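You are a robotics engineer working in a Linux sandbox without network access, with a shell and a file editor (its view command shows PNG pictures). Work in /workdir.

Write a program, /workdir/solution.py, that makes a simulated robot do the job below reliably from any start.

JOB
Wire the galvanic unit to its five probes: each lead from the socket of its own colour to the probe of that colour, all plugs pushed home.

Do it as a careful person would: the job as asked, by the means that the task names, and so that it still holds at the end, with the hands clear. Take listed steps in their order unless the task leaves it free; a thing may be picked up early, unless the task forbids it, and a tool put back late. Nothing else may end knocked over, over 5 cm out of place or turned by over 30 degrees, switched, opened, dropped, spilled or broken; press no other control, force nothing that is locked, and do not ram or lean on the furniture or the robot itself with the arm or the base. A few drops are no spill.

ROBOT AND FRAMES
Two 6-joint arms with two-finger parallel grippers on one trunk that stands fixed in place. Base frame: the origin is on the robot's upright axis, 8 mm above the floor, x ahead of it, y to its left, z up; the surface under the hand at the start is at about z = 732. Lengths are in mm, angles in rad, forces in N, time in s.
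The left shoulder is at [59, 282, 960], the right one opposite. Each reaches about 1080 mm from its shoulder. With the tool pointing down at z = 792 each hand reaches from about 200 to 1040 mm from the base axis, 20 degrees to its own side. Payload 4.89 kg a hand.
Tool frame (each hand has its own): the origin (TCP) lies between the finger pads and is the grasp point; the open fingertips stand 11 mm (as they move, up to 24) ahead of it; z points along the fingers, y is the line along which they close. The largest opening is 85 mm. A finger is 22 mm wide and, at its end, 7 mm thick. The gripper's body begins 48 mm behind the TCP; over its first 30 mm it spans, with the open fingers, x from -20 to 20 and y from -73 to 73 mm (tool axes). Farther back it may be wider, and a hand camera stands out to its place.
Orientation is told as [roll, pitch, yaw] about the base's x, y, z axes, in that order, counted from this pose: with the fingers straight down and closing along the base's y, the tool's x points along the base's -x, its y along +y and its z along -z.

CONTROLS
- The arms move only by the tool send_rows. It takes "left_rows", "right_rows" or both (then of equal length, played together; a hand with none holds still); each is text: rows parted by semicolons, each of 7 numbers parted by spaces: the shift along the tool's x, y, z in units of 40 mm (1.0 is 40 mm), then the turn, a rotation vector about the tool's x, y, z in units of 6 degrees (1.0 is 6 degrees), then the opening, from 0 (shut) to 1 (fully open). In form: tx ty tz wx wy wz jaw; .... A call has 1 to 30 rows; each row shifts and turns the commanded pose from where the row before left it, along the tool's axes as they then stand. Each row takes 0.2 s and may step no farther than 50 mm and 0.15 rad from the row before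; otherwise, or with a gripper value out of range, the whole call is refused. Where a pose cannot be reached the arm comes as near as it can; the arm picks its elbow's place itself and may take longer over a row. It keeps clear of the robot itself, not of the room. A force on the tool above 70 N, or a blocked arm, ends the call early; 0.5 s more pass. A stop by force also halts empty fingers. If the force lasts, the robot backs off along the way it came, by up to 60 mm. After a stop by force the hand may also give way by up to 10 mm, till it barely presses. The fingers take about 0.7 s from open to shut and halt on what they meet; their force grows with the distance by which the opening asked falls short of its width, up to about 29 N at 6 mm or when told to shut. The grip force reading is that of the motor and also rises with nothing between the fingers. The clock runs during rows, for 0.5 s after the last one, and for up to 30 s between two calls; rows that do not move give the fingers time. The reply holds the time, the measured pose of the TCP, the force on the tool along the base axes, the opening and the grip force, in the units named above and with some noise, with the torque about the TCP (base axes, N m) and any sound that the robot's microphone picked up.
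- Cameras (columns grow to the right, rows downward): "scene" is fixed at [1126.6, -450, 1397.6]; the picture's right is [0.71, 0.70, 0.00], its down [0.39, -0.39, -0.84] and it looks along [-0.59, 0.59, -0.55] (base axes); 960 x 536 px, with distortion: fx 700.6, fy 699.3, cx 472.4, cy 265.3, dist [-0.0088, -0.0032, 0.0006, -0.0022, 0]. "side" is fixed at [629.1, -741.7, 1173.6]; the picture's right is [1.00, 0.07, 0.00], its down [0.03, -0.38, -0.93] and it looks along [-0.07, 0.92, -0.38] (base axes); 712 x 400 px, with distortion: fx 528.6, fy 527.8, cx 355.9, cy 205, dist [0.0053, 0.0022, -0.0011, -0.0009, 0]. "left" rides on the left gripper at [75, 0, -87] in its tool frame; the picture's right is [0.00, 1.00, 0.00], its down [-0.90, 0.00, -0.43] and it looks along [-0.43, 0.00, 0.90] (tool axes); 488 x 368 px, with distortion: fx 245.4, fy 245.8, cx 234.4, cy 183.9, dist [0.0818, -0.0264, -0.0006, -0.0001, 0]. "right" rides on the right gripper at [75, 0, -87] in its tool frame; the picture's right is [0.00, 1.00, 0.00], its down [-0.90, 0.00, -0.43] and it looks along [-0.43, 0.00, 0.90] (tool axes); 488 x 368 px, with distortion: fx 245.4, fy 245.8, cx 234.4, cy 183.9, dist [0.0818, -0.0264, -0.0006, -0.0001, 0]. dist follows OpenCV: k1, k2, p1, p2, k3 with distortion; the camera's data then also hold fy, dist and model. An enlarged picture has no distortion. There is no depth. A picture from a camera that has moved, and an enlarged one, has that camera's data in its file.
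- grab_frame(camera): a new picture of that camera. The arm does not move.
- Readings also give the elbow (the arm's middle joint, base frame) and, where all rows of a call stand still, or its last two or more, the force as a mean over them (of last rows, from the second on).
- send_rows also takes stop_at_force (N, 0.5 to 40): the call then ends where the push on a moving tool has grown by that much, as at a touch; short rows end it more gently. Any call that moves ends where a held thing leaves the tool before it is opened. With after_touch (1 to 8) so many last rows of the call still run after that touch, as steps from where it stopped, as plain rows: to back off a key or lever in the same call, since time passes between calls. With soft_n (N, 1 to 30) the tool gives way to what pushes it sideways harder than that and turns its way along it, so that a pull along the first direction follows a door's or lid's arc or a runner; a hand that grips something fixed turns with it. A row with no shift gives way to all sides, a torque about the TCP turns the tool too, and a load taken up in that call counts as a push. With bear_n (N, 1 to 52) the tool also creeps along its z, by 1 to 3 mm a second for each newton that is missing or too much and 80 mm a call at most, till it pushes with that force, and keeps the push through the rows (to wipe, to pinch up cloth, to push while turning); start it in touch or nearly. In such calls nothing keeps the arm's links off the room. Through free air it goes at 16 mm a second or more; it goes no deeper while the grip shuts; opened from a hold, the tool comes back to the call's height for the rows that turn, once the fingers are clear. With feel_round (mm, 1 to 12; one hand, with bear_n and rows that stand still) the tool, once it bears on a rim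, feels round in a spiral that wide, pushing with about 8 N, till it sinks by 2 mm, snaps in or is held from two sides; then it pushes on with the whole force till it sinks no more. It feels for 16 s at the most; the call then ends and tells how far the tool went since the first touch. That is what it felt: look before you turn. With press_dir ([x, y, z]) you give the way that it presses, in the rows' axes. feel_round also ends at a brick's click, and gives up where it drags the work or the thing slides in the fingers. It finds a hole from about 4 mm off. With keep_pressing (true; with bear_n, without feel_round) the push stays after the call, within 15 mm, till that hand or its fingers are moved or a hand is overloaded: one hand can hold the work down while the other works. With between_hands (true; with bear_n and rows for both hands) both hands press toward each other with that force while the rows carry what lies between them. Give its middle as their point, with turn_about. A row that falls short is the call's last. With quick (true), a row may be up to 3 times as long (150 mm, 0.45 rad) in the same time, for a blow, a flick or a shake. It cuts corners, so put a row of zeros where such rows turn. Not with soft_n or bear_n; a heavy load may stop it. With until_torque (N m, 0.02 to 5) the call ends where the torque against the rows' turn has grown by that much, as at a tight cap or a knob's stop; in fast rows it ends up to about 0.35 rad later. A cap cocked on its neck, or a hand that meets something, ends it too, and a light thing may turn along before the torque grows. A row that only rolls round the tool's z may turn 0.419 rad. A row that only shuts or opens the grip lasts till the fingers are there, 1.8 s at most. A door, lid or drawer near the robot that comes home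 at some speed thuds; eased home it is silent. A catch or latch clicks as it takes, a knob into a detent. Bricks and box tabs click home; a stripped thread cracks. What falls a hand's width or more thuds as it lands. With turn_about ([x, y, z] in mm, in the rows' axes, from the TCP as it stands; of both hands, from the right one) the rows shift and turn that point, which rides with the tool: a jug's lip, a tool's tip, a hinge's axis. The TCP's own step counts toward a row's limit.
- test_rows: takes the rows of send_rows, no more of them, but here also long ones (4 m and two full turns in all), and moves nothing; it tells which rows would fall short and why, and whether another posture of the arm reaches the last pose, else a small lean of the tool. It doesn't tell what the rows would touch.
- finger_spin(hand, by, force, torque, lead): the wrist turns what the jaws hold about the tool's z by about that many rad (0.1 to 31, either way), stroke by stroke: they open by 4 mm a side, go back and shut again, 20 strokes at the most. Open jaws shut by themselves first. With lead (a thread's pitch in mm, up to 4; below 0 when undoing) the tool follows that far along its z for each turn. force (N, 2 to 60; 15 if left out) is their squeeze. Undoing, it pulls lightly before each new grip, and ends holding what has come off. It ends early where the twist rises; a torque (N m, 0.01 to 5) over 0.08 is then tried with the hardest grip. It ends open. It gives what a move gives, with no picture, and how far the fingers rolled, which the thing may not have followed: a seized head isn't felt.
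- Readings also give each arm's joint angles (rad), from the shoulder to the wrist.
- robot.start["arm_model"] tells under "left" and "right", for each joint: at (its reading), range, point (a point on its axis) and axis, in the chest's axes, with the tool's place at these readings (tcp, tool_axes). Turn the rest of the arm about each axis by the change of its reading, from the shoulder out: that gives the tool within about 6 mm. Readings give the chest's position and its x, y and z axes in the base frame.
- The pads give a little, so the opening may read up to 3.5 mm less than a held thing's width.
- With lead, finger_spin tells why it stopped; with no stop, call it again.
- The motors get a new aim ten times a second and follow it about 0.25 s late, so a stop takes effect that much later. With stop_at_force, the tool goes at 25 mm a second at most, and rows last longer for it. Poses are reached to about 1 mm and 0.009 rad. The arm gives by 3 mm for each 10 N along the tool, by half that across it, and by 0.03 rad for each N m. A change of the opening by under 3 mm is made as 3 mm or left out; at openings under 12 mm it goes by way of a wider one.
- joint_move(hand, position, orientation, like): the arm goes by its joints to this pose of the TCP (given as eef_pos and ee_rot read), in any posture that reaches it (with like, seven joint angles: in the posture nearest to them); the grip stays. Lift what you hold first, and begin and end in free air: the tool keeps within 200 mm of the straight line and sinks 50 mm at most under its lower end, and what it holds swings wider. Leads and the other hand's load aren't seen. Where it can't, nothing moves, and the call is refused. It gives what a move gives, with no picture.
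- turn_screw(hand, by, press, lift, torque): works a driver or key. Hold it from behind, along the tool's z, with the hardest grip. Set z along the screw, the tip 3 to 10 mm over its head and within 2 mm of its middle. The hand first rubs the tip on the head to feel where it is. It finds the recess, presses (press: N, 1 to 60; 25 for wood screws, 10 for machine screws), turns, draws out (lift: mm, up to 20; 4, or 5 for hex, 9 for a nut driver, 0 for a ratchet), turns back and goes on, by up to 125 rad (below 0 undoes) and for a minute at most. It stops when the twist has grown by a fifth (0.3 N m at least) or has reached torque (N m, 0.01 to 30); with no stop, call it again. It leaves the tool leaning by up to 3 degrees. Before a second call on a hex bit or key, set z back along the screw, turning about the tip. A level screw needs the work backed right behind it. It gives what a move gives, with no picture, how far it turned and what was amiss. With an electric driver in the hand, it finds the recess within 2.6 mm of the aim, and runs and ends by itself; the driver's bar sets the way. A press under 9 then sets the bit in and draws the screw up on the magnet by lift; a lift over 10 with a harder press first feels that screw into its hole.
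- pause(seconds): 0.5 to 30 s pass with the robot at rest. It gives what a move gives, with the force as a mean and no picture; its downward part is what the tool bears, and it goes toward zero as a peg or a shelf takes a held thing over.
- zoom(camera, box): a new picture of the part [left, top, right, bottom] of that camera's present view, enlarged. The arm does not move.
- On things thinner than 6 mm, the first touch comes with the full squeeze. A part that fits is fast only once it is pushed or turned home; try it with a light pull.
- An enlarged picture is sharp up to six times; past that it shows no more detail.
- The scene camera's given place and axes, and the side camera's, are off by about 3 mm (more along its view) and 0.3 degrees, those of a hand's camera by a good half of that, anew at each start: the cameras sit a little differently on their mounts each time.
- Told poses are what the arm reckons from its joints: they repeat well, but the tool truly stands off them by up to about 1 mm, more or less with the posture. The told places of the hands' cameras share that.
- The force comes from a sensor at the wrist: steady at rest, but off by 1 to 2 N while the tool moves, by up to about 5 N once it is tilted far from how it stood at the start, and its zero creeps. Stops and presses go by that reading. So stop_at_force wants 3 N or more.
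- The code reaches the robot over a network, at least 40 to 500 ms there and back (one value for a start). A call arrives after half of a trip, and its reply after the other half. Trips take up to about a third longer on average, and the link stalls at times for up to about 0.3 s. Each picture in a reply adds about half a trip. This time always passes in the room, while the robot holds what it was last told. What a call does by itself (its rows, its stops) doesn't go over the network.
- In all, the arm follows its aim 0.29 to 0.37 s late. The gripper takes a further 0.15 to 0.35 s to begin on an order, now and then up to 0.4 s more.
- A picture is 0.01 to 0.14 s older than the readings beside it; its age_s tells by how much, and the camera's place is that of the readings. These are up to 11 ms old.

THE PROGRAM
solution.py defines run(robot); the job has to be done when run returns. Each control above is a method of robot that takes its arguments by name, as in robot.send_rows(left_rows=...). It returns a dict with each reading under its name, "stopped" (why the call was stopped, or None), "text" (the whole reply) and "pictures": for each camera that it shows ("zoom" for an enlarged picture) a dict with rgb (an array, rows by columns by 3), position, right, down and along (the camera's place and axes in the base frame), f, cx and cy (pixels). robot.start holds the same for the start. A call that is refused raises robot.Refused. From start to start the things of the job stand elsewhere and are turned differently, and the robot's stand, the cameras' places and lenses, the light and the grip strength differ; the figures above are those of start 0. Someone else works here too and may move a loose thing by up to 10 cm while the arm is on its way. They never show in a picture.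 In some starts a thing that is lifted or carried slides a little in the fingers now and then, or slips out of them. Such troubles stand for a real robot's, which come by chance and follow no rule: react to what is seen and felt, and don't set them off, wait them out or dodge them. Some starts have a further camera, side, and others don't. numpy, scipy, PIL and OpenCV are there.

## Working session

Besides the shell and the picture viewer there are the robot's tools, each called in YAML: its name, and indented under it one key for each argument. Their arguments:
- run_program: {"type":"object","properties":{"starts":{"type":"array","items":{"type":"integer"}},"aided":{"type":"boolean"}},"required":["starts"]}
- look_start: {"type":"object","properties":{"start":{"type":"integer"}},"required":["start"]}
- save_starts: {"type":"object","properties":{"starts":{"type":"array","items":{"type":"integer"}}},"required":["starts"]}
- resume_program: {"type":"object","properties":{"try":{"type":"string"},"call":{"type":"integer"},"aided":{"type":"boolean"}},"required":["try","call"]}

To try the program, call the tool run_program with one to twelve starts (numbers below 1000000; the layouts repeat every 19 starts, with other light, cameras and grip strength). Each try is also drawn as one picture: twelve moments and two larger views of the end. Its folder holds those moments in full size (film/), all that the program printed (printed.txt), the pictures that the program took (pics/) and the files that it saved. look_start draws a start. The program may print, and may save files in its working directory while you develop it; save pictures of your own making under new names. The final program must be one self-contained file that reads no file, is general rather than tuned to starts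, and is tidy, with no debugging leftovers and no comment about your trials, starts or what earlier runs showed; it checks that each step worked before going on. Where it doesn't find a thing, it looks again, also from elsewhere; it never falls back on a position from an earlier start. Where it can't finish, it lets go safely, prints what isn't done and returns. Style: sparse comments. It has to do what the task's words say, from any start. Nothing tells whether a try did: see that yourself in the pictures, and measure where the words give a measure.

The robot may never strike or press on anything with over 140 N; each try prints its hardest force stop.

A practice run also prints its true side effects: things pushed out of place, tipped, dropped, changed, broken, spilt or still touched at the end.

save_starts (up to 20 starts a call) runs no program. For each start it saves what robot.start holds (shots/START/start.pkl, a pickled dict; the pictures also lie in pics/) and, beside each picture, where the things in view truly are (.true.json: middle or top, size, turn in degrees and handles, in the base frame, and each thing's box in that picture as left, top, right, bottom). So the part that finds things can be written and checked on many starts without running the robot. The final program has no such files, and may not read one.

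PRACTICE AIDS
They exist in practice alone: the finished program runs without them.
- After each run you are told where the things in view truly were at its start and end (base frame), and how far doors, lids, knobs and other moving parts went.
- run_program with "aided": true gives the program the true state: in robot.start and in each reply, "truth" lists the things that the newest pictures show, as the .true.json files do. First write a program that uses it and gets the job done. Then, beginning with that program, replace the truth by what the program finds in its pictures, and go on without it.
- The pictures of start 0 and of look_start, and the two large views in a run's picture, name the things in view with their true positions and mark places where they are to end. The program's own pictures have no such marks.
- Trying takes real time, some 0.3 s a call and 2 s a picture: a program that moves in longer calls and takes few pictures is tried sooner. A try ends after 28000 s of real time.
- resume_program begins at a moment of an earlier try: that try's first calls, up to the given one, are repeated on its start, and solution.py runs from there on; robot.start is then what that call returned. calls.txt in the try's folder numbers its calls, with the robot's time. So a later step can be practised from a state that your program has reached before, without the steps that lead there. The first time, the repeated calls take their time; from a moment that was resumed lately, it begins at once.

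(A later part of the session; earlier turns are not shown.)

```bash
            try:
                self.lay_down(self.carrier, self.origin)
            except Setback as trouble:
                print(trouble)
        self.carrier = None
        for arm in self.arms:
            if arm.opening < OPEN and arm.width > 1.2:
                self.grip(arm, OPEN)
            if arm.pose[0][2] < self.level + 70:
                self.lift(arm)

    def attempt(self, step, *arguments):
        try:
            for fixture in reversed(self.fixtures):
                if fixture.lost:
                    self.locate(fixture)
            return step(*arguments)
        except (Setback, self.robot.Refused) as trouble:
            print(trouble)
            D.trouble(self, trouble)  # dbg
            self.free_hands()
            return None

    def wire(self):
        """Returns the sockets whose plugs are not home."""
        sockets = self.attempt(self.sequence)
        if not sockets:
            return list(itertools.product(COLOURS, self.fixtures))
        proud = []
        for _ in range(D.ROUNDS):
            for colour, fixture in proud:
                self.attempt(self.reseat, colour, fixture)
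            for (colour, fixture), _ in itertools.product(sockets, range(5)):
                if D.enough(self): return sockets  # dbg
                if colour not in fixture.filled:
                    self.attempt(self.connect, colour, fixture)
            proud = [(colour, f) for f in self.fixtures for colour in self.attempt(self.inspect, f) or ()]
            undone = proud + [(colour, fixture) for colour, fixture in sockets if colour not in fixture.filled]
            if not undone:
                break
        return undone

    def withdraw(self):
        self.free_hands()
        for arm in self.arms * 2:
            if arm.pose[0][2] < self.level + 300:
                any(self.travel(arm, pose) for pose in itertools.islice(self.rest_poses(arm), 4))


def run(robot):
    D.start(robot)  # dbg
    job = Wiring(robot)
    undone = job.wire()
    job.withdraw()
    print("Not done: " + ", ".join(f"{c} plug at the {f.name}" for c, f in undone) if undone else "All plugs are home.")
EOF
python3 - <<'EOF'
from ed import *
ed('dbg','    LIMIT = 99\n','    LIMIT = 99\n    ROUNDS = 2\n','def plugs(name, picture, plugs, colour):','def plugs(name, picture, plugs, colour, level):',
'''"s", float(p.score))])
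''','''"s", float(p.score))])
            D.keep(n + name, picture, colour=colour, level=level, plugs=[tuple(p) for p in plugs])
''','''local(place, picture.eye))
''','''local(place, picture.eye))
            D.keep(n + f.name, picture, place=f.place, order=f.order, fit=place)
''','if "changed by as much as was asked" not in l]','if "changed by as much as was asked" not in l and not l.startswith("hardest")]')
between('dbg','    @staticmethod\n    def held',None,'''    @staticmethod
    def keep(name, picture, **info):
        import pickle
        d = dict(picture.__dict__, rgb=(picture.rgb * 255 + 0.5).astype(np.uint8), hsv=None)
        pickle.dump((d, info), open(name + ".pkl", "wb"))

    @staticmethod
    def held(picture, place, support, off, hold, guess, lens):
        n = D.save("held", picture, [placed(place, s) for s in (BARREL_SHAPE, cylinder(0, (0, 14), 2))])
        D.log("NOTE", n, "t%d" % hold.tilt, "s%.2f" % support, off, "e%.1f" % lens)
        D.keep(n + "held", picture, hold=tuple(hold)[1:], pose=hold.arm.pose, guess=guess, lens=lens)

    @staticmethod
    def seated(picture, place, support, cover, off, colour, seat):
        n = D.save("seated", picture, [placed(place, BARREL_SHAPE)])
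        D.log(n, "SEAT", colour, "s%.2f" % support, "c%.2f" % cover, off)
        D.keep(n + "seated", picture, colour=colour, seat=seat)
''')
ed('summ',"        elif ' held ' in l: held=(float(l.split()[4]),V[0])\n","        elif 'SEAT' in l: flush(); row+=('\\n   seat' if ' red ' in l else '')+' %s %s %s %.1f,%.1f'%(l.split()[3][:3],l.split()[4],l.split()[5],*V[0][:2])\n",
"        elif ' fetch ' in l or ' drag ' in l: row+=' '+' '.join(l.split()[1:9])\n","","        elif 'NOTE' in l: row","        elif 'NOTE' in l: flush(); row")
open('tplan.py','w').write(open('tplan.py').read().replace("front=np.array([22,0,18.]); roll,way,ps=j.teamwork(a,f,c,front,5,9)","roll,way,ps=j.teamwork(usual_hold(a,c),f,9)").replace("next(j.far_grasps(b,plug),None)","j.rough_grasp(b,plug,14)").replace("(0,2,8,9,17)","map(int,sys.argv[1:])"))
EOF
cd .. && python3 dev/build.py && python3 dev/tplan.py 0 2 3 8 9 12 14 15
```

```text
1449 lines
```

```bash
cd /workdir; ls; ls dev; wc -l dev/*.py; cat dev/p1_vision.py
```

```text
dev
pics
runs
shots
solution.py
start0
base0.py
build.py
cal.py
dbg.py
ed.py
kin0.py
mont.py
p1_vision.py
p2_motion.py
p3_task.py
summ.py
tp.py
tplan.py
tv.py
   55 dev/base0.py
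   14 dev/build.py
   54 dev/cal.py
   96 dev/dbg.py
   10 dev/ed.py
   42 dev/kin0.py
   13 dev/mont.py
  386 dev/p1_vision.py
  317 dev/p2_motion.py
  650 dev/p3_task.py
   27 dev/summ.py
   13 dev/tp.py
    0 dev/tplan.py
   23 dev/tv.py
 1700 total
"""Wires the galvanic unit to its five probes, colour by colour.

One hand plugs while the other holds the unit or the probe holder down.
Lengths are in mm, forces in N; a pose is (position, rotation matrix).
"""
import itertools
from collections import namedtuple

import cv2
import numpy as np
from scipy.ndimage import gaussian_filter1d, map_coordinates
from scipy.optimize import least_squares, minimize
from scipy.spatial import cKDTree
from scipy.spatial.distance import cdist
from scipy.spatial.transform import Rotation

UP = np.array([0.0, 0.0, 1.0])
SIDES = ("left", "right")
COLOURS = ("red", "yellow", "green", "blue", "black")
# Hue, its tolerance, least saturation, and the RGB mix that brings the colour out.
TINTS = {
    "red": (356, 18, 0.42, (1.0, -0.8, -0.2)),
    "yellow": (57, 14, 0.52, (0.3, 0.7, -1.0)),
    "green": (123, 32, 0.28, (-0.7, 1.0, -0.3)),
    "blue": (222, 18, 0.33, (-0.7, -0.3, 1.0)),
}

PITCH, SOCKET_HEIGHT = 46.0, 40.0
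PIN, BARREL, RELIEF, PLUG_RADIUS, CORD = 14.0, 27.0, 10.0, 5.9, 440.0
FINGER, LENS = 24.1, np.array([75.0, 0.0, -87.0])


# ---------------------------------------------------------------- geometry

def norm(v):
    return float(np.sqrt(np.dot(v, v)))


def unit(v):
    return np.asarray(v, float) / norm(v)


def cross(a, b):
    return np.array([a[1] * b[2] - a[2] * b[1], a[2] * b[0] - a[0] * b[2], a[0] * b[1] - a[1] * b[0]])


def heading(angle):
    return np.array([np.cos(angle), np.sin(angle), 0.0])


def bearing(v):
    return np.arctan2(v[1], v[0])


def turn(axis, angle):
    return cv2.Rodrigues(np.asarray(axis, float) * angle)[0]


def turn_between(a, b):
    return Rotation.from_matrix(a.T @ b).as_rotvec()


def at_height(p, z):
    return np.array([p[0], p[1], z], float)


def grid(xs, ys, zs):
    return np.array(list(itertools.product(xs, ys, zs)), float)


def placed(place, points):
    """Points of a thing that stands at place = (x, y, z, yaw), in the base frame."""
    return np.asarray(points, float) @ turn(UP, place[3]).T + place[:3]


def local(place, points):
    return (np.asarray(points, float) - place[:3]) @ turn(UP, place[3])


def cylinder(axis, ends, radius, centre=(0, 0, 0)):
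    """Rim points of a level cylinder along x (axis 0) or y (axis 1)."""
    a = np.linspace(0, 2 * np.pi, 32, endpoint=False)
    rims = np.vstack([np.c_[np.full(32, e), radius * np.cos(a), radius * np.sin(a)] for e in ends])
    return (rims if axis == 0 else rims[:, [1, 0, 2]]) + centre


def tool_axes(ahead, tilt=0.0, roll=0.0):
    """Fingers down and camera toward `ahead`; tilt (degrees) points them ahead, roll turns about it."""
    c, s = np.cos(np.radians(tilt)), np.sin(np.radians(tilt))
    x, z = ahead * c + UP * s, ahead * s - UP * c
    return turn(ahead, np.radians(roll)) @ np.column_stack([x, cross(z, x), z])


def shifted(pose, by):
    return pose[0] + by, pose[1]


def fingertips(axes, opening):
    """Corners of the fingertips, from the TCP, along the base axes."""
    return grid((-10, 10), (-opening / 2 - 6, opening / 2 + 6), (FINGER,)) @ axes.T


# ------------------------------------------------------------------ vision

class Picture:
    """A camera's picture of the surroundings of a point."""

    def __init__(self, data, focus):
        self.rgb = np.asarray(data["rgb"], np.float32) / 255
        self.eye = np.asarray(data["position"], float)
        self.axes = np.array([data["right"], data["down"], data["along"]], float)
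        self.f = np.array([data["f"], data.get("fy", data["f"])], float)
        self.centre = np.array([data["cx"], data["cy"]], float) - 0.5
        self.dist = np.zeros(5) if data.get("dist") is None else np.asarray(data["dist"], float)
        self.clear = np.ones(self.rgb.shape[:2], np.uint8)
        self.hsv = cv2.cvtColor(cv2.GaussianBlur(self.rgb, (0, 0), 0.7), cv2.COLOR_RGB2HSV)
        self.focus = focus

    def project(self, points):
        q = (np.asarray(points, float) - self.eye) @ self.axes.T
        depth = np.maximum(q[..., 2], 1.0)
        x, y = q[..., 0] / depth, q[..., 1] / depth
        k1, k2, p1, p2 = self.dist[:4]
        r = np.minimum(x * x + y * y, 2.0)
        gain = 1 + k1 * r + k2 * r * r + 2 * (p1 * y + p2 * x) * (r < 2)
        return np.stack([x * gain + p2 * r, y * gain + p1 * r], -1) * self.f + self.centre

    def on_level(self, pixels, z):
        """Where the rays of these pixels meet the level z."""
        if len(pixels) == 0:
            return np.zeros((0, 3))
        q = (np.asarray(pixels, float) - self.centre) / self.f
        q = cv2.undistortPoints(q[:, None], np.eye(3), self.dist)[:, 0]
        rays = np.c_[q, np.ones(len(q))] @ self.axes
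        return self.eye + rays * ((z - self.eye[2]) / np.minimum(rays[:, 2], -1e-3))[:, None]

    def scale(self, points):
        return self.f[0] / np.maximum((points - self.eye) @ self.axes[2], 20.0)

    def sample(self, layer, points):
        return read(layer, self.project(points))

    def shade(self, mask, points, grow=0):
        """Clears the outline of these points in the mask."""
        hull = cv2.convexHull(np.clip(self.project(points), -9000, 9000).astype(np.int32))
        cv2.fillConvexPoly(mask, hull, 0)
        if grow:
            cv2.polylines(mask, [hull], True, 0, 2 * grow)

    def brush(self, width):
        size = int(np.clip(width * self.scale(self.focus), 2, 121)) | 1
        return np.ones((size, size), np.uint8)

    def mask(self, colour, darkness=0.55):
        """Pixels of a colour, glints included; black is what is much darker than its surroundings."""
        h, s, v = cv2.split(self.hsv)
        if colour == "black":
            around = cv2.morphologyEx(v, cv2.MORPH_CLOSE, self.brush(26))
            found = (v < darkness * around) & (v < 0.45) & (s * v < 0.11) & (s < 0.45)
        else:
            hue, spread, least, _ = TINTS[colour]
            found = (np.abs((h - hue + 180) % 360 - 180) < spread) & (s > least) & (s * v > 0.07)
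        return cv2.morphologyEx(found.astype(np.uint8), cv2.MORPH_CLOSE, self.brush(4)) & self.clear

    def tint(self, colour):
        """How much each pixel has of a colour, whether lit or shaded."""
        light = self.rgb.mean(2)
        if colour == "black":
            return -0.4 * np.log(light + 0.08)
        return self.rgb @ np.array(TINTS[colour][3], np.float32) * 0.4 / (light + 0.08)

    def spots(self, mask, z):
        ys, xs = np.nonzero(mask)
        return self.on_level(np.c_[xs, ys], z)

    def thick_spots(self, mask, z, least, most):
        """Middles, on the level z, of the mask's parts whose half width lies between two bounds."""
        depth = cv2.distanceTransform(mask, cv2.DIST_L2, 5)
        ys, xs = np.nonzero(depth > 1.3)
        points = self.on_level(np.c_[xs, ys], z)
        radius = depth[ys, xs] / self.scale(points)
        core = np.zeros_like(mask)
        core[ys, xs] = radius > least
        count, labels = cv2.connectedComponents(core)
        parts = (labels[ys, xs] == k for k in range(1, count))
        return [points[part].mean(0) for part in parts if radius[part].max() < most]


OUTLINE_POINTS = 100


def read(layer, pixels):
    return map_coordinates(layer, [pixels[..., 1], pixels[..., 0]], order=1, output=np.float32)


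def outline(picture, place, shape):
    """Evenly spaced points of a convex shape's outline, with their outward normals in the picture."""
    pixels = picture.project(placed(place, shape))
    hull = cv2.convexHull(pixels.astype(np.float32), returnPoints=False)[:, 0]
    hull = np.r_[hull, hull[0]]
    edges = np.diff(pixels[hull], axis=0)
    lengths = np.linalg.norm(edges, axis=1) + 1e-9
    arc = np.r_[0, np.cumsum(lengths)]
    stations = (np.arange(OUTLINE_POINTS) + 0.5) / OUTLINE_POINTS * arc[-1]
    k = np.searchsorted(arc, stations) - 1
    share = ((stations - arc[k]) / lengths[k])[:, None]
    normals = edges[k][:, ::-1] * [1, -1] / lengths[k][:, None]
    normals *= np.sign(((pixels[hull[k]] - pixels.mean(0)) * normals).sum(1))[:, None]
    return shape[hull[k]] * (1 - share) + shape[hull[k + 1]] * share, normals


def peaks(rows, steps):
    """Place and height of the top of each row of samples."""
    k = np.clip(rows.argmax(1), 1, len(steps) - 2)
    a, b, c = (rows[np.arange(len(rows)), k + j] for j in (-1, 0, 1))
    return steps[k] + (steps[1] - steps[0]) * np.clip((c - a) / (4 * b - 2 * a - 2 * c + 1e-9), -1, 1), b


def fit_outlines(picture, place, shapes, free=(0, 1, 3), spans=(5, 3, 2)):
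    """Moves a place till the coloured shapes' outlines lie on their edges; also tells how many fit."""
    free, place, support = list(free), np.array(place, float), 0.0
    tints = {colour: picture.tint(colour) for colour, _ in shapes}
    for span in spans:
        edges = []
        for colour, shape in shapes:
            points, normals = outline(picture, place, shape)
            pixels = picture.project(placed(place, points))
            scale = picture.scale(placed(place, shape.mean(0)))
            steps = np.arange(-span * scale - 1.5, span * scale + 1.6, 0.5)
            lines = pixels[:, None] + normals[:, None] * steps[:, None]
            fall = -gaussian_filter1d(read(tints[colour], lines), 1.6, order=1, mode="nearest")
            offset, strength = peaks(fall, steps)
            good = (read(picture.clear, lines).min(1) > 0.99) & (strength > 0.008)
            edges.append(np.c_[points, normals / max(scale, 1.0), pixels + normals * offset[:, None]][good])
        points, normals, targets = np.hsplit(np.vstack(edges), (3, 5))

        def misfit(values):
            trial = place.copy()
            trial[free] = values
            return ((picture.project(placed(trial, points)) - targets) * normals).sum(1)

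        if len(points) < 15:
            return place, 0.0
        result = least_squares(misfit, place[free], loss="cauchy", f_scale=0.15 * span,
                               x_scale=np.array([1, 1, 1, 0.02])[free])
        place[free] = result.x
        support = (np.abs(result.fun) < 0.9).sum() / OUTLINE_POINTS
    return place, support


class Fixture:
    """A row of five sockets. Its frame lies on the tray under the middle one, with y into them."""

    def __init__(self, name, top, depth, mark, white, dull, rests):
        self.name, self.top, self.depth = name, top, depth
        self.mark, self.white, self.dull, self.rests = mark, white, dull, rests
        self.place = self.order = None
        self.filled, self.lost = set(), True

    def offset(self, colour):
        return (self.order.index(colour) - 2) * PITCH

    def socket(self, colour, out=0.0):
        return placed(self.place, (self.offset(colour), -out, SOCKET_HEIGHT))

    @property
    def inward(self):
        return heading(self.place[3] + np.pi / 2)

    def boxes(self):
        """Lowest and highest corners of the body and of the plugs in it."""
        plugs = [((x - 7, -BARREL - RELIEF, SOCKET_HEIGHT - 7), (x + 7, 0, SOCKET_HEIGHT + 7))
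                 for x in map(self.offset, self.filled)]
        return np.array([((-125, 0, 0), (125, self.depth, self.top))] + plugs, float)

    def shapes(self, order):
        return [(c, self.mark + ((k - 2) * PITCH, 0, 0)) for k, c in enumerate(order)]

    def guesses(self, picture, z):
        """Places that a pair of coloured marks suggests, as (score, place, colour order), best first."""
        middle = self.mark.mean(0)
        masks = {c: picture.mask(c) for c in COLOURS[:4]}
        spots = [(c, p) for c in masks for p in picture.thick_spots(masks[c], z + middle[2], 2.9, 17)
                 if norm(p[:2]) < 1400]
        slots = grid(np.arange(-2, 3) * PITCH, [0], [0])[:, None] + middle + grid((-6, 0, 6), (-3, 3), [0])
        light = picture.rgb.min(2)
        found = []
        for (ca, a), (cb, b) in itertools.permutations(spots, 2):
            apart = round(norm(b - a) / PITCH)
            if ca == cb or not 1 <= apart <= 4 or abs(norm(b - a) - apart * PITCH) > 5 + 2 * apart:
                continue
            for first in range(5 - apart):
                if self.order and (self.order[first], self.order[first + apart]) != (ca, cb):
                    continue
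                place = np.r_[(a + b) / 2, bearing(b - a)]
                place[:3] = placed(place, -middle - ((first + apart / 2 - 2) * PITCH, 0, 0))
                seen = picture.sample(picture.clear, placed(place, self.white)) > 0.99
                if seen.sum() < 4:
                    continue
                whites = picture.sample(light, placed(place, self.white))[seen]
                white = np.median(whites)
                layers = [*masks.values(), (picture.hsv[..., 2] < 0.55 * white) & picture.clear]
                votes = np.array([picture.sample(m, placed(place, slots)).mean(1) for m in layers])
                orders = [self.order] if self.order else list(itertools.permutations(COLOURS))
                totals = [sum(votes[COLOURS.index(c), k] for k, c in enumerate(o)) for o in orders]
                body = (whites > 0.6 * white).mean() * (white > 0.25)
                if self.dull is not None:
                    body *= (picture.sample(light, placed(place, self.dull)) < 0.7 * white).mean()
                found.append((max(totals) * body, place, orders[int(np.argmax(totals))]))
        return sorted(found, key=lambda g: -g[0])

    def track(self, picture, z):
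        """Finds the fixture in a picture and returns the tray's level as seen there, or None."""
        least = 1.3 if self.order else 3.0
        trials = [(place, order) for score, place, order in self.guesses(picture, z)[:1] if score > least]
        if self.place is not None:
            trials.append((self.place, self.order))
        for guess, order in trials:
            shapes = self.shapes(order)
            place, support = fit_outlines(picture, guess, shapes, free=(0, 1, 2, 3))
            hits = sum(picture.sample(picture.mask(c), placed(place, 0.7 * s + 0.3 * s.mean(0))).mean()
                       for c, s in shapes)
            D.fixture(self, picture, place, shapes, support, hits)  # dbg
            if support > (1.1 if self.order else 3) and hits > 0.8 and abs(place[2] - z) < (12 if self.order else 40):
                fingers = 0.9 * picture.axes[2] - 0.43 * picture.axes[1]
                self.place = np.r_[place[:3] + fingers * (z - place[2]) / fingers[2], place[3]]
                self.order = order
                return place[2]
        return None


def make_fixtures():
    columns = np.arange(-2, 3) * PITCH
    a = np.linspace(0, 2 * np.pi, 24, endpoint=False) + np.pi / 24
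    label = np.c_[7.4 * np.sign(np.cos(a)) + 4 * np.cos(a), 16.7 + 3.8 * np.sign(np.sin(a)) + 4 * np.sin(a),
                  np.full(24, 103.0)]
    box = Fixture("unit", 103.0, 106.0, label, white=grid(np.arange(-4, 5) * PITCH / 2, (35, 55, 80), [103]),
                  dull=None, rests=grid(columns, (50, 75), [103]))
    holder = Fixture("probe", 52.0, 108.0, cylinder(1, (0, 15.5), 11.4, (0, 0, SOCKET_HEIGHT)),
                     white=grid(columns, (30, 42, 55), [46]), dull=grid(columns[1:] - PITCH / 2, (20, 45), [18]),
                     rests=grid(columns, [51], [51.5]))
    return box, holder


BARREL_SHAPE = cylinder(0, (-BARREL, 0), PLUG_RADIUS)
# A plug's place is the middle of the barrel's front, with x along the pin.
Plug = namedtuple("Plug", "colour place score")


def plug_scores(picture, mask, places):
    """How much the mask looks like a plug with its cord at each of these places."""
    ahead = np.c_[np.cos(places[:, 3]), np.sin(places[:, 3]), np.zeros(len(places))]
    across = np.cross(ahead, places[:, :3] - picture.eye)
    across /= np.linalg.norm(across, axis=1)[:, None]

    def share(along, aside):
        g = grid(along, aside, [0])
        points = places[:, None, :3] + g[:, :1] * ahead[:, None] + g[:, 1:2] * across[:, None]
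        return picture.sample(mask, points).mean(1)

    barrel = np.linspace(-26, -2, 7)
    tail = np.max([share((-42, -47, -52), [t]) for t in (-1.5, 0, 1.5)], axis=0)
    return (share(barrel, (-4, 0, 4)) + 0.25 * share((-31, -35), [0]) + 0.25 * tail
            - 0.8 * share(barrel, (-9, 9)) - 0.4 * share((5, 9, 13), (-4.5, 4.5))
            - 0.25 * share((17, 21, 25), [0]) - 0.4 * share((-35, -39, -43), (-5.5, 5.5)))


def find_plugs(picture, colour, z):
    found = []
    for darkness in (0.6, 0.48, 0.38, 0.3) if colour == "black" else [None]:
        mask = picture.mask(colour, darkness)
        for spot in picture.thick_spots(mask, z + PLUG_RADIUS, 4.0, 11.0):
            if norm(spot - picture.focus) > 600:
                continue
            places = np.array([np.r_[spot + heading(a) * s, a]
                               for a in np.radians(np.arange(0, 360, 5)) for s in range(5, 24, 2)])
            scores = plug_scores(picture, mask, places)
            if scores.max() > 1.05:
                place, support = fit_outlines(picture, places[scores.argmax()], [(colour, BARREL_SHAPE)], spans=(3, 2))
                if support > 0.45:
                    found.append(Plug(colour, place, scores.max()))
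    found.sort(key=lambda p: -p.score)
    middles = [placed(p.place, (-BARREL / 2, 0, 0)) for p in found]
    return [p for k, p in enumerate(found) if all(norm(middles[k] - m) > 11 for m in middles[:k])]
```

```bash
cd /workdir; cat dev/p2_motion.py
```

```text
# ------------------------------------------------------------------ motion

WRIST, UPPER_ARM, FOREARM = 242.1, 425.0, 392.0
FINGER_SPHERES, HAND_SPHERES = 12, 37
BALL = np.array([unit(p) for p in grid(*[(-1, 0, 1)] * 3) if p.any()])


class Setback(Exception):
    """A step didn't work out."""


def hand_spheres(opening):
    """Spheres (x, y, z, radius) in the tool frame that cover fingers, knuckles, wrist and camera."""
    half = opening / 2
    links = ((half + 9, -24), (0.8 * half + 23, -39), (0.6 * half + 36, -53), (0.35 * half + 49, -66))
    return np.array([(x, s * (half + 5), z, 7.5) for x in (-4, 4) for s in (-1, 1) for z in (16, 6, -5)]
                    + [(x, s * y, z, 12) for x in (-6, 6) for s in (-1, 1) for y, z in links]
                    + [(0, 0, z, 41) for z in (-112, -145, -180, -215)] + [(0, 0, -258, 47), (0, 0, -68, 22)]
                    + [(80, 0, -98, 23), (52, 0, -115, 16), (-38, 0, -100, 24)], float)


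def hand_hulls(opening):
    """Convex parts of the gripper that its own camera sees, in the tool frame."""
    half = opening / 2
    tip = FINGER + 0.5 - (half - 5) ** 2 / 107
    finger = grid((-12, 11.5), (half - 1.5, half + 14), (tip - 45, tip))
    link = np.vstack([grid((-19, 21), (half - 2, half + 25), [tip - 42]), grid((-19, 21), (8, 76), [-66])])
    return [finger, link, finger * (1, -1, 1), link * (1, -1, 1), grid((-38, 22), (-45, 45), (-75, -50))]


def gap(a, b):
    return (cdist(a[:, :3], b[:, :3]) - a[:, 3:] - b[:, 3]).min()


def box_distance(points, boxes):
    return np.linalg.norm(points - np.clip(points, boxes[:, :1], boxes[:, 1:]), axis=-1).min(0)


def eased(count):
    """Shares of a way for this many rows, slower at both ends."""
    k = np.arange(1, count + 1)
    speed = np.minimum(np.minimum(k, k[::-1]), 2.5)
    return np.cumsum(speed) / speed.sum()


class Arm:
    """One arm's geometry, and the pose and opening that it was last told."""

    def __init__(self, side, reading):
        self.side, self.sign = side, 1 if side == "left" else -1
        self.base = np.asarray(reading["chest position"], float) + (60, 420 * self.sign, 0)
        self.note(reading)
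        self.aim, self.opening = self.pose, self.width
        self.touches = []

    def note(self, reading):
        key = self.side + "_"
        axes = Rotation.from_euler("xyz", reading[key + "ee_rot"]).as_matrix() @ np.diag([-1.0, 1, -1])
        self.pose = np.asarray(reading[key + "eef_pos"], float), axes
        self.width = reading[key + "opening"]
        self.force = np.asarray(reading.get(key + "mean force", reading[key + "ft_force"]), float)

    def plane(self, position, z):
        """Outward direction of the arm's plane, and the axis that leads into the wrist."""
        wrist = position - WRIST * z - self.base
        out = heading(bearing(wrist) + self.sign * np.arcsin(134 / max(norm(wrist[:2]), 134)))
        return out, unit(cross(z, cross(UP, out)))

    def twist(self, pose):
        """Angle of the last joint."""
        link = self.plane(pose[0], pose[1][:, 2])[1]
        return np.arctan2(link @ pose[1][:, 1], -link @ pose[1][:, 0])

    def posed(self, position, z, twist):
        x = turn(z, twist) @ -self.plane(position, z)[1]
        return position, np.column_stack([x, cross(z, x), z])

    def posture(self, pose):
        """The plane's direction, the elbow and forearm's end in it, and the room left to the limits."""
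        z = pose[1][:, 2]
        out, link = self.plane(pose[0], z)
        wrist = pose[0] - WRIST * z - self.base
        r, h = (wrist - 100 * link) @ out, wrist[2] - 100 * link[2]
        bend = np.arccos(np.clip((r * r + h * h - UPPER_ARM ** 2 - FOREARM ** 2) / (2 * UPPER_ARM * FOREARM), -1, 1))
        lean = np.arctan2(r, h) - np.arctan2(FOREARM * np.sin(bend), UPPER_ARM + FOREARM * np.cos(bend))
        nod = np.arctan2(link[2], link @ out) + lean + bend
        angles = (lean + 0.7, 2.75 - bend, nod + 0.2, 4.0 - nod, 3.04 - abs(self.twist(pose)),
                  np.arccos(abs(z @ cross(UP, out))) - 0.4)
        spare = min(UPPER_ARM + FOREARM - 1 - np.hypot(r, h), norm(wrist[:2]) - 270, 100 * min(angles))
        return out, UPPER_ARM * (out * np.sin(lean) + UP * np.cos(lean)), r * out + h * UP, spare

    def reach(self, pose):
        return self.posture(pose)[3]

    def spheres(self, pose, opening):
        out, elbow, end, _ = self.posture(pose)
        inner = -self.sign * cross(UP, out)
        wrist = pose[0] - WRIST * pose[1][:, 2] - self.base
        corner = end + 134 * inner
        limbs = ((1.2 * wrist - 0.2 * corner, 1.25 * corner - 0.25 * wrist, 47, 5),
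                 (corner, end - 25 * inner, 47, 5), (end, elbow, 48, 10),
                 (elbow, elbow + 150 * inner, 68, 3), (elbow + 138 * inner, 138 * inner, 65, 7))
        hand = hand_spheres(opening)
        hand[:, :3] = hand[:, :3] @ pose[1].T + pose[0]
        return np.vstack([hand] + [np.linspace([*(self.base + a), radius], [*(self.base + b), radius], count)
                                   for a, b, radius, count in limbs])

    def blend(self, a, b, share):
        """A pose between two others, by the way that keeps the last joint within its range."""
        z = unit(a[1][:, 2] * (1 - share) + b[1][:, 2] * share)
        return self.posed(a[0] + (b[0] - a[0]) * share, z, self.twist(a) * (1 - share) + self.twist(b) * share)

    def between(self, a, b, stride):
        count = 1 + int(max(norm(b[0] - a[0]) / stride, norm(turn_between(a[1], b[1])) / 0.145))
        while True:
            path = [self.blend(a, b, share) for share in eased(count)]
            if all(norm(q[0] - p[0]) <= stride and norm(turn_between(p[1], q[1])) <= 0.145
                   for p, q in zip([a] + path, path)) or count > 90:
                return path
            count += 1 + count // 12


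def row_text(start, path, opening):
    rows = ([*(a[1].T @ (b[0] - a[0]) / 40), *(turn_between(a[1], b[1]) / np.radians(6)), min(opening / 85, 1)]
            for a, b in zip([start] + path, path))
    return "; ".join(" ".join(f"{value:.5f}" for value in row) for row in rows)


class Bench:
    """The two arms and what they have to keep clear of."""

    def __init__(self, robot):
        self.robot = robot
        self.arms = [Arm(side, robot.start) for side in SIDES]
        self.fixtures = make_fixtures()
        self.level = 750.0
        chest = robot.start["chest position"][2]
        self.stand = np.array([((-100, -556, 0), (170, 556, chest - 160)), ((-35, -35, 0), (35, 35, 2000))], float)

    def other(self, arm):
        return self.arms[arm is self.arms[0]]

    def known(self):
        return [f for f in self.fixtures if f.place is not None]

    def room(self, spheres, first=0):
        """Least distance of an arm's spheres from the stand, the fixtures and (fingers apart) the tray."""
        centres, radii = spheres[:, :3], spheres[:, 3] + 15 * (np.arange(len(spheres)) >= HAND_SPHERES)
        distances = [box_distance(local(f.place, centres), f.boxes()) for f in self.known()]
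        distances.append(box_distance(centres, self.stand) - 15)
        return min((np.min(distances, axis=0) - radii)[first:].min(),
                   (centres[:, 2] - radii)[FINGER_SPHERES:].min() - self.level)

    def fits(self, arm, poses, opening, room, reach=6.0, first=0):
        return (all(arm.reach(p) >= reach for p in poses)
                and all(self.room(arm.spheres(p, opening), first) >= room for p in poses))

    def send(self, arm, path, opening=None, **options):
        """Plays poses as rows and returns the last reply."""
        if opening is not None:
            arm.opening = opening
        for first in range(0, len(path), 30):
            part = path[first:first + 30]
            reply = self.robot.send_rows(**{arm.side + "_rows": row_text(arm.aim, part, arm.opening)}, **options)
            for each in self.arms:
                each.note(reply)
            D.sent(self, arm, part, reply, options)  # dbg
            if reply["stopped"] or "out of reach" in reply["text"] or "bear_n" in options:
                arm.aim = arm.pose
                break
            arm.aim = part[-1]
        return reply

    def slide(self, arm, by, stride=20.0, rest=0, **options):
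        """Moves the tool along a straight line."""
        start, count = arm.aim, int(norm(by) / stride) + 1
        path = [shifted(start, by * min(k / count, 1)) for k in range(1, count + rest + 1)]
        reply = self.send(arm, path, **options)
        if reply["stopped"] and norm(by) > 0:
            arm.aim = shifted(start, by * ((arm.pose[0] - start[0]) @ by) / (by @ by))
        return reply

    def grip(self, arm, opening):
        self.send(arm, [arm.aim], opening)

    def settle(self, arm):
        """In free air: brings the pose last told back in line with the reading."""
        error, twist = arm.pose[0] - arm.aim[0], turn_between(arm.aim[1], arm.pose[1])
        gain = 1.0 if norm(error) > 3 or norm(twist) > 0.02 else 0.4
        arm.aim = arm.aim[0] + gain * error, arm.aim[1] @ turn(twist, gain)

    def detours(self, arm, start, goal):
        yield []
        for rise in (0, 50, 110, 190):
            z = max(start[0][2], goal[0][2]) + rise
            above = [(at_height(p, z), axes) for p, axes in (start, goal)]
            yield from ([above[0]], [above[1]], above)
        for distance in (70, 160):
            back = [shifted(pose, distance * (0.3 * UP - pose[1][:, 2])) for pose in (start, goal)]
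            yield from ([back[0]], [back[1]], back)
        random = np.random.default_rng(0)
        for spread in np.linspace(40, 220, 150):
            yield [shifted(arm.blend(start, goal, share), spread * (random.normal(size=3) * 0.7 + 0.5 * UP))
                   for share in (random.uniform(0, 0.4), random.uniform(0.7, 1))]

    def route(self, arm, goal, opening, stride):
        other = self.other(arm)
        beside = other.spheres(other.pose, other.width)

        def clearance(pose, width):
            spheres = arm.spheres(pose, width)
            return min(self.room(spheres), gap(spheres, beside) - 12, pose[0][2] - self.level - 50)

        ends = [(pose[0], clearance(pose, max(opening, arm.width))) for pose in (arm.aim, goal)]

        def free(pose):
            needed = min(25, *(room + 0.1 * norm(pose[0] - end) for end, room in ends)) - 4
            return arm.reach(pose) >= min(0, arm.reach(arm.aim)) and clearance(pose, max(opening, arm.width)) >= needed

        refusals = 0
        for vias in self.detours(arm, arm.aim, goal) if arm.reach(goal) >= 0 else ():
            if not all(map(free, vias)):
                continue
            stops = [arm.aim, *vias, goal]
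            path = [pose for a, b in zip(stops, stops[1:]) for pose in arm.between(a, b, stride)]
            if all(map(free, path)):
                sparse = path[::-1][::len(path) // 30 + 1][::-1]
                verdict = self.robot.test_rows(**{arm.side + "_rows": row_text(arm.aim, sparse, opening)})
                if "fall short" not in verdict["text"]:
                    return path
                D.log("refused route", verdict["text"][:260])  # dbg
                refusals += 1
                if refusals == 4:
                    break
        return None

    def travel(self, arm, goal, opening=None, stride=45.0):
        """Takes the hand to a pose through free air; tells whether there was a way."""
        self.settle(arm)
        opening = arm.opening if opening is None else opening
        path = self.route(arm, goal, opening, stride)
        if path is None:
            D.log("no route", arm.side, goal[0], arm.reach(goal))  # dbg
            return False
        reply = self.send(arm, path + [goal], opening)
        if reply["stopped"] or norm(arm.pose[0] - goal[0]) > 6:
            raise Setback(f"the {arm.side} hand was stopped on its way")
        return True

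    def go(self, arm, goal, opening=None, stride=45.0):
        if not self.travel(arm, goal, opening, stride):
            raise Setback(f"the {arm.side} hand found no way")

    def rest_poses(self, arm):
        for angle, radius in itertools.product((0, 15, 30, 45, -15, 60, -30), (400, 330)):
            position = at_height(arm.base + radius * heading(np.radians(arm.sign * (angle - 15))), self.level + 330)
            yield arm.posed(position, -UP, np.clip(arm.twist(arm.aim), -2.0, 2.0))

    def make_way(self, arm, poses):
        """Moves the other arm off if it stands near the way to these poses."""
        other = self.other(arm)
        swept = np.vstack([arm.spheres(p, 60) for p in poses + [arm.blend(arm.aim, poses[0], 0.6)]])
        if gap(swept, other.spheres(other.pose, other.width)) > 70:
            return
        rests = sorted(self.rest_poses(other), key=lambda p: -min(gap(swept, other.spheres(p, other.width)), 90))
        if not any(self.travel(other, pose) for pose in rests[:4]):
            self.go(arm, next(self.rest_poses(arm)))
            self.go(other, rests[0])

    def picture(self, arm, focus, reach=None):
        """A hand's picture with the arms masked out; with a reach, enlarged to that much round the focus."""
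        if reach is None:
            data = self.robot.grab_frame(camera=arm.side)["pictures"][arm.side]
        else:
            first = Arm(arm.side, self.robot.start).pose
            same = first[0] + first[1] @ arm.pose[1].T @ (focus - arm.pose[0])
            whole = Picture(self.robot.start["pictures"][arm.side], same)
            size = np.array(whole.clear.shape[::-1])
            half = size / size[1] * np.clip(reach * whole.scale(same), size[1] / 12, size[1] / 2)
            middle = np.clip(whole.project(same), half, size - half)
            box = [int(round(v)) for v in (*(middle - half), *(middle + half))]
            data = self.robot.zoom(camera=arm.side, box=box)["pictures"]["zoom"]
        picture, other = Picture(data, focus), self.other(arm)
        for hull in hand_hulls(arm.width):
            picture.shade(picture.clear, hull @ arm.pose[1].T + arm.pose[0])
        for *centre, radius in other.spheres(other.pose, other.width):
            if (centre - picture.eye) @ picture.axes[2] > radius + 10:
                picture.shade(picture.clear, centre + BALL * (radius + 3))
        return picture

    def hide_fixtures(self, picture):
        for fixture in self.known():
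            for low, high in fixture.boxes():
                corners = placed(fixture.place, grid(*(np.linspace(a - 2, b + 2, 6) for a, b in zip(low, high))))
                ahead = (corners - picture.eye) @ picture.axes[2] > 10
                if ahead.any():
                    picture.shade(picture.clear, corners[ahead])

    def views(self, arm, target, ahead, distance):
        """Poses that show a point from above, the handiest first."""
        options = itertools.product(range(-180, 180, 15), (15, 30, 45), (1.0, 0.8))
        for yaw, tilt, share in sorted(options, key=lambda o: abs(o[0]) + 3 * o[1] - 100 * o[2]):
            axes = tool_axes(turn(UP, np.radians(yaw)) @ ahead, tilt)
            pose = target - axes @ (LENS + share * distance * unit((-0.3, 0, 0.95))), axes
            if self.fits(arm, [pose], 85, room=35):
                yield pose

    def look(self, arms, target, ahead, distance=290.0):
        """A picture of a point from above, by the first of the arms that can take it."""
        for arm in arms:
            for pose in itertools.islice(self.views(arm, target, ahead, distance), 3):
                self.make_way(arm, [pose])
                if self.travel(arm, pose, 85):
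                    return self.picture(arm, target)
        return None
```

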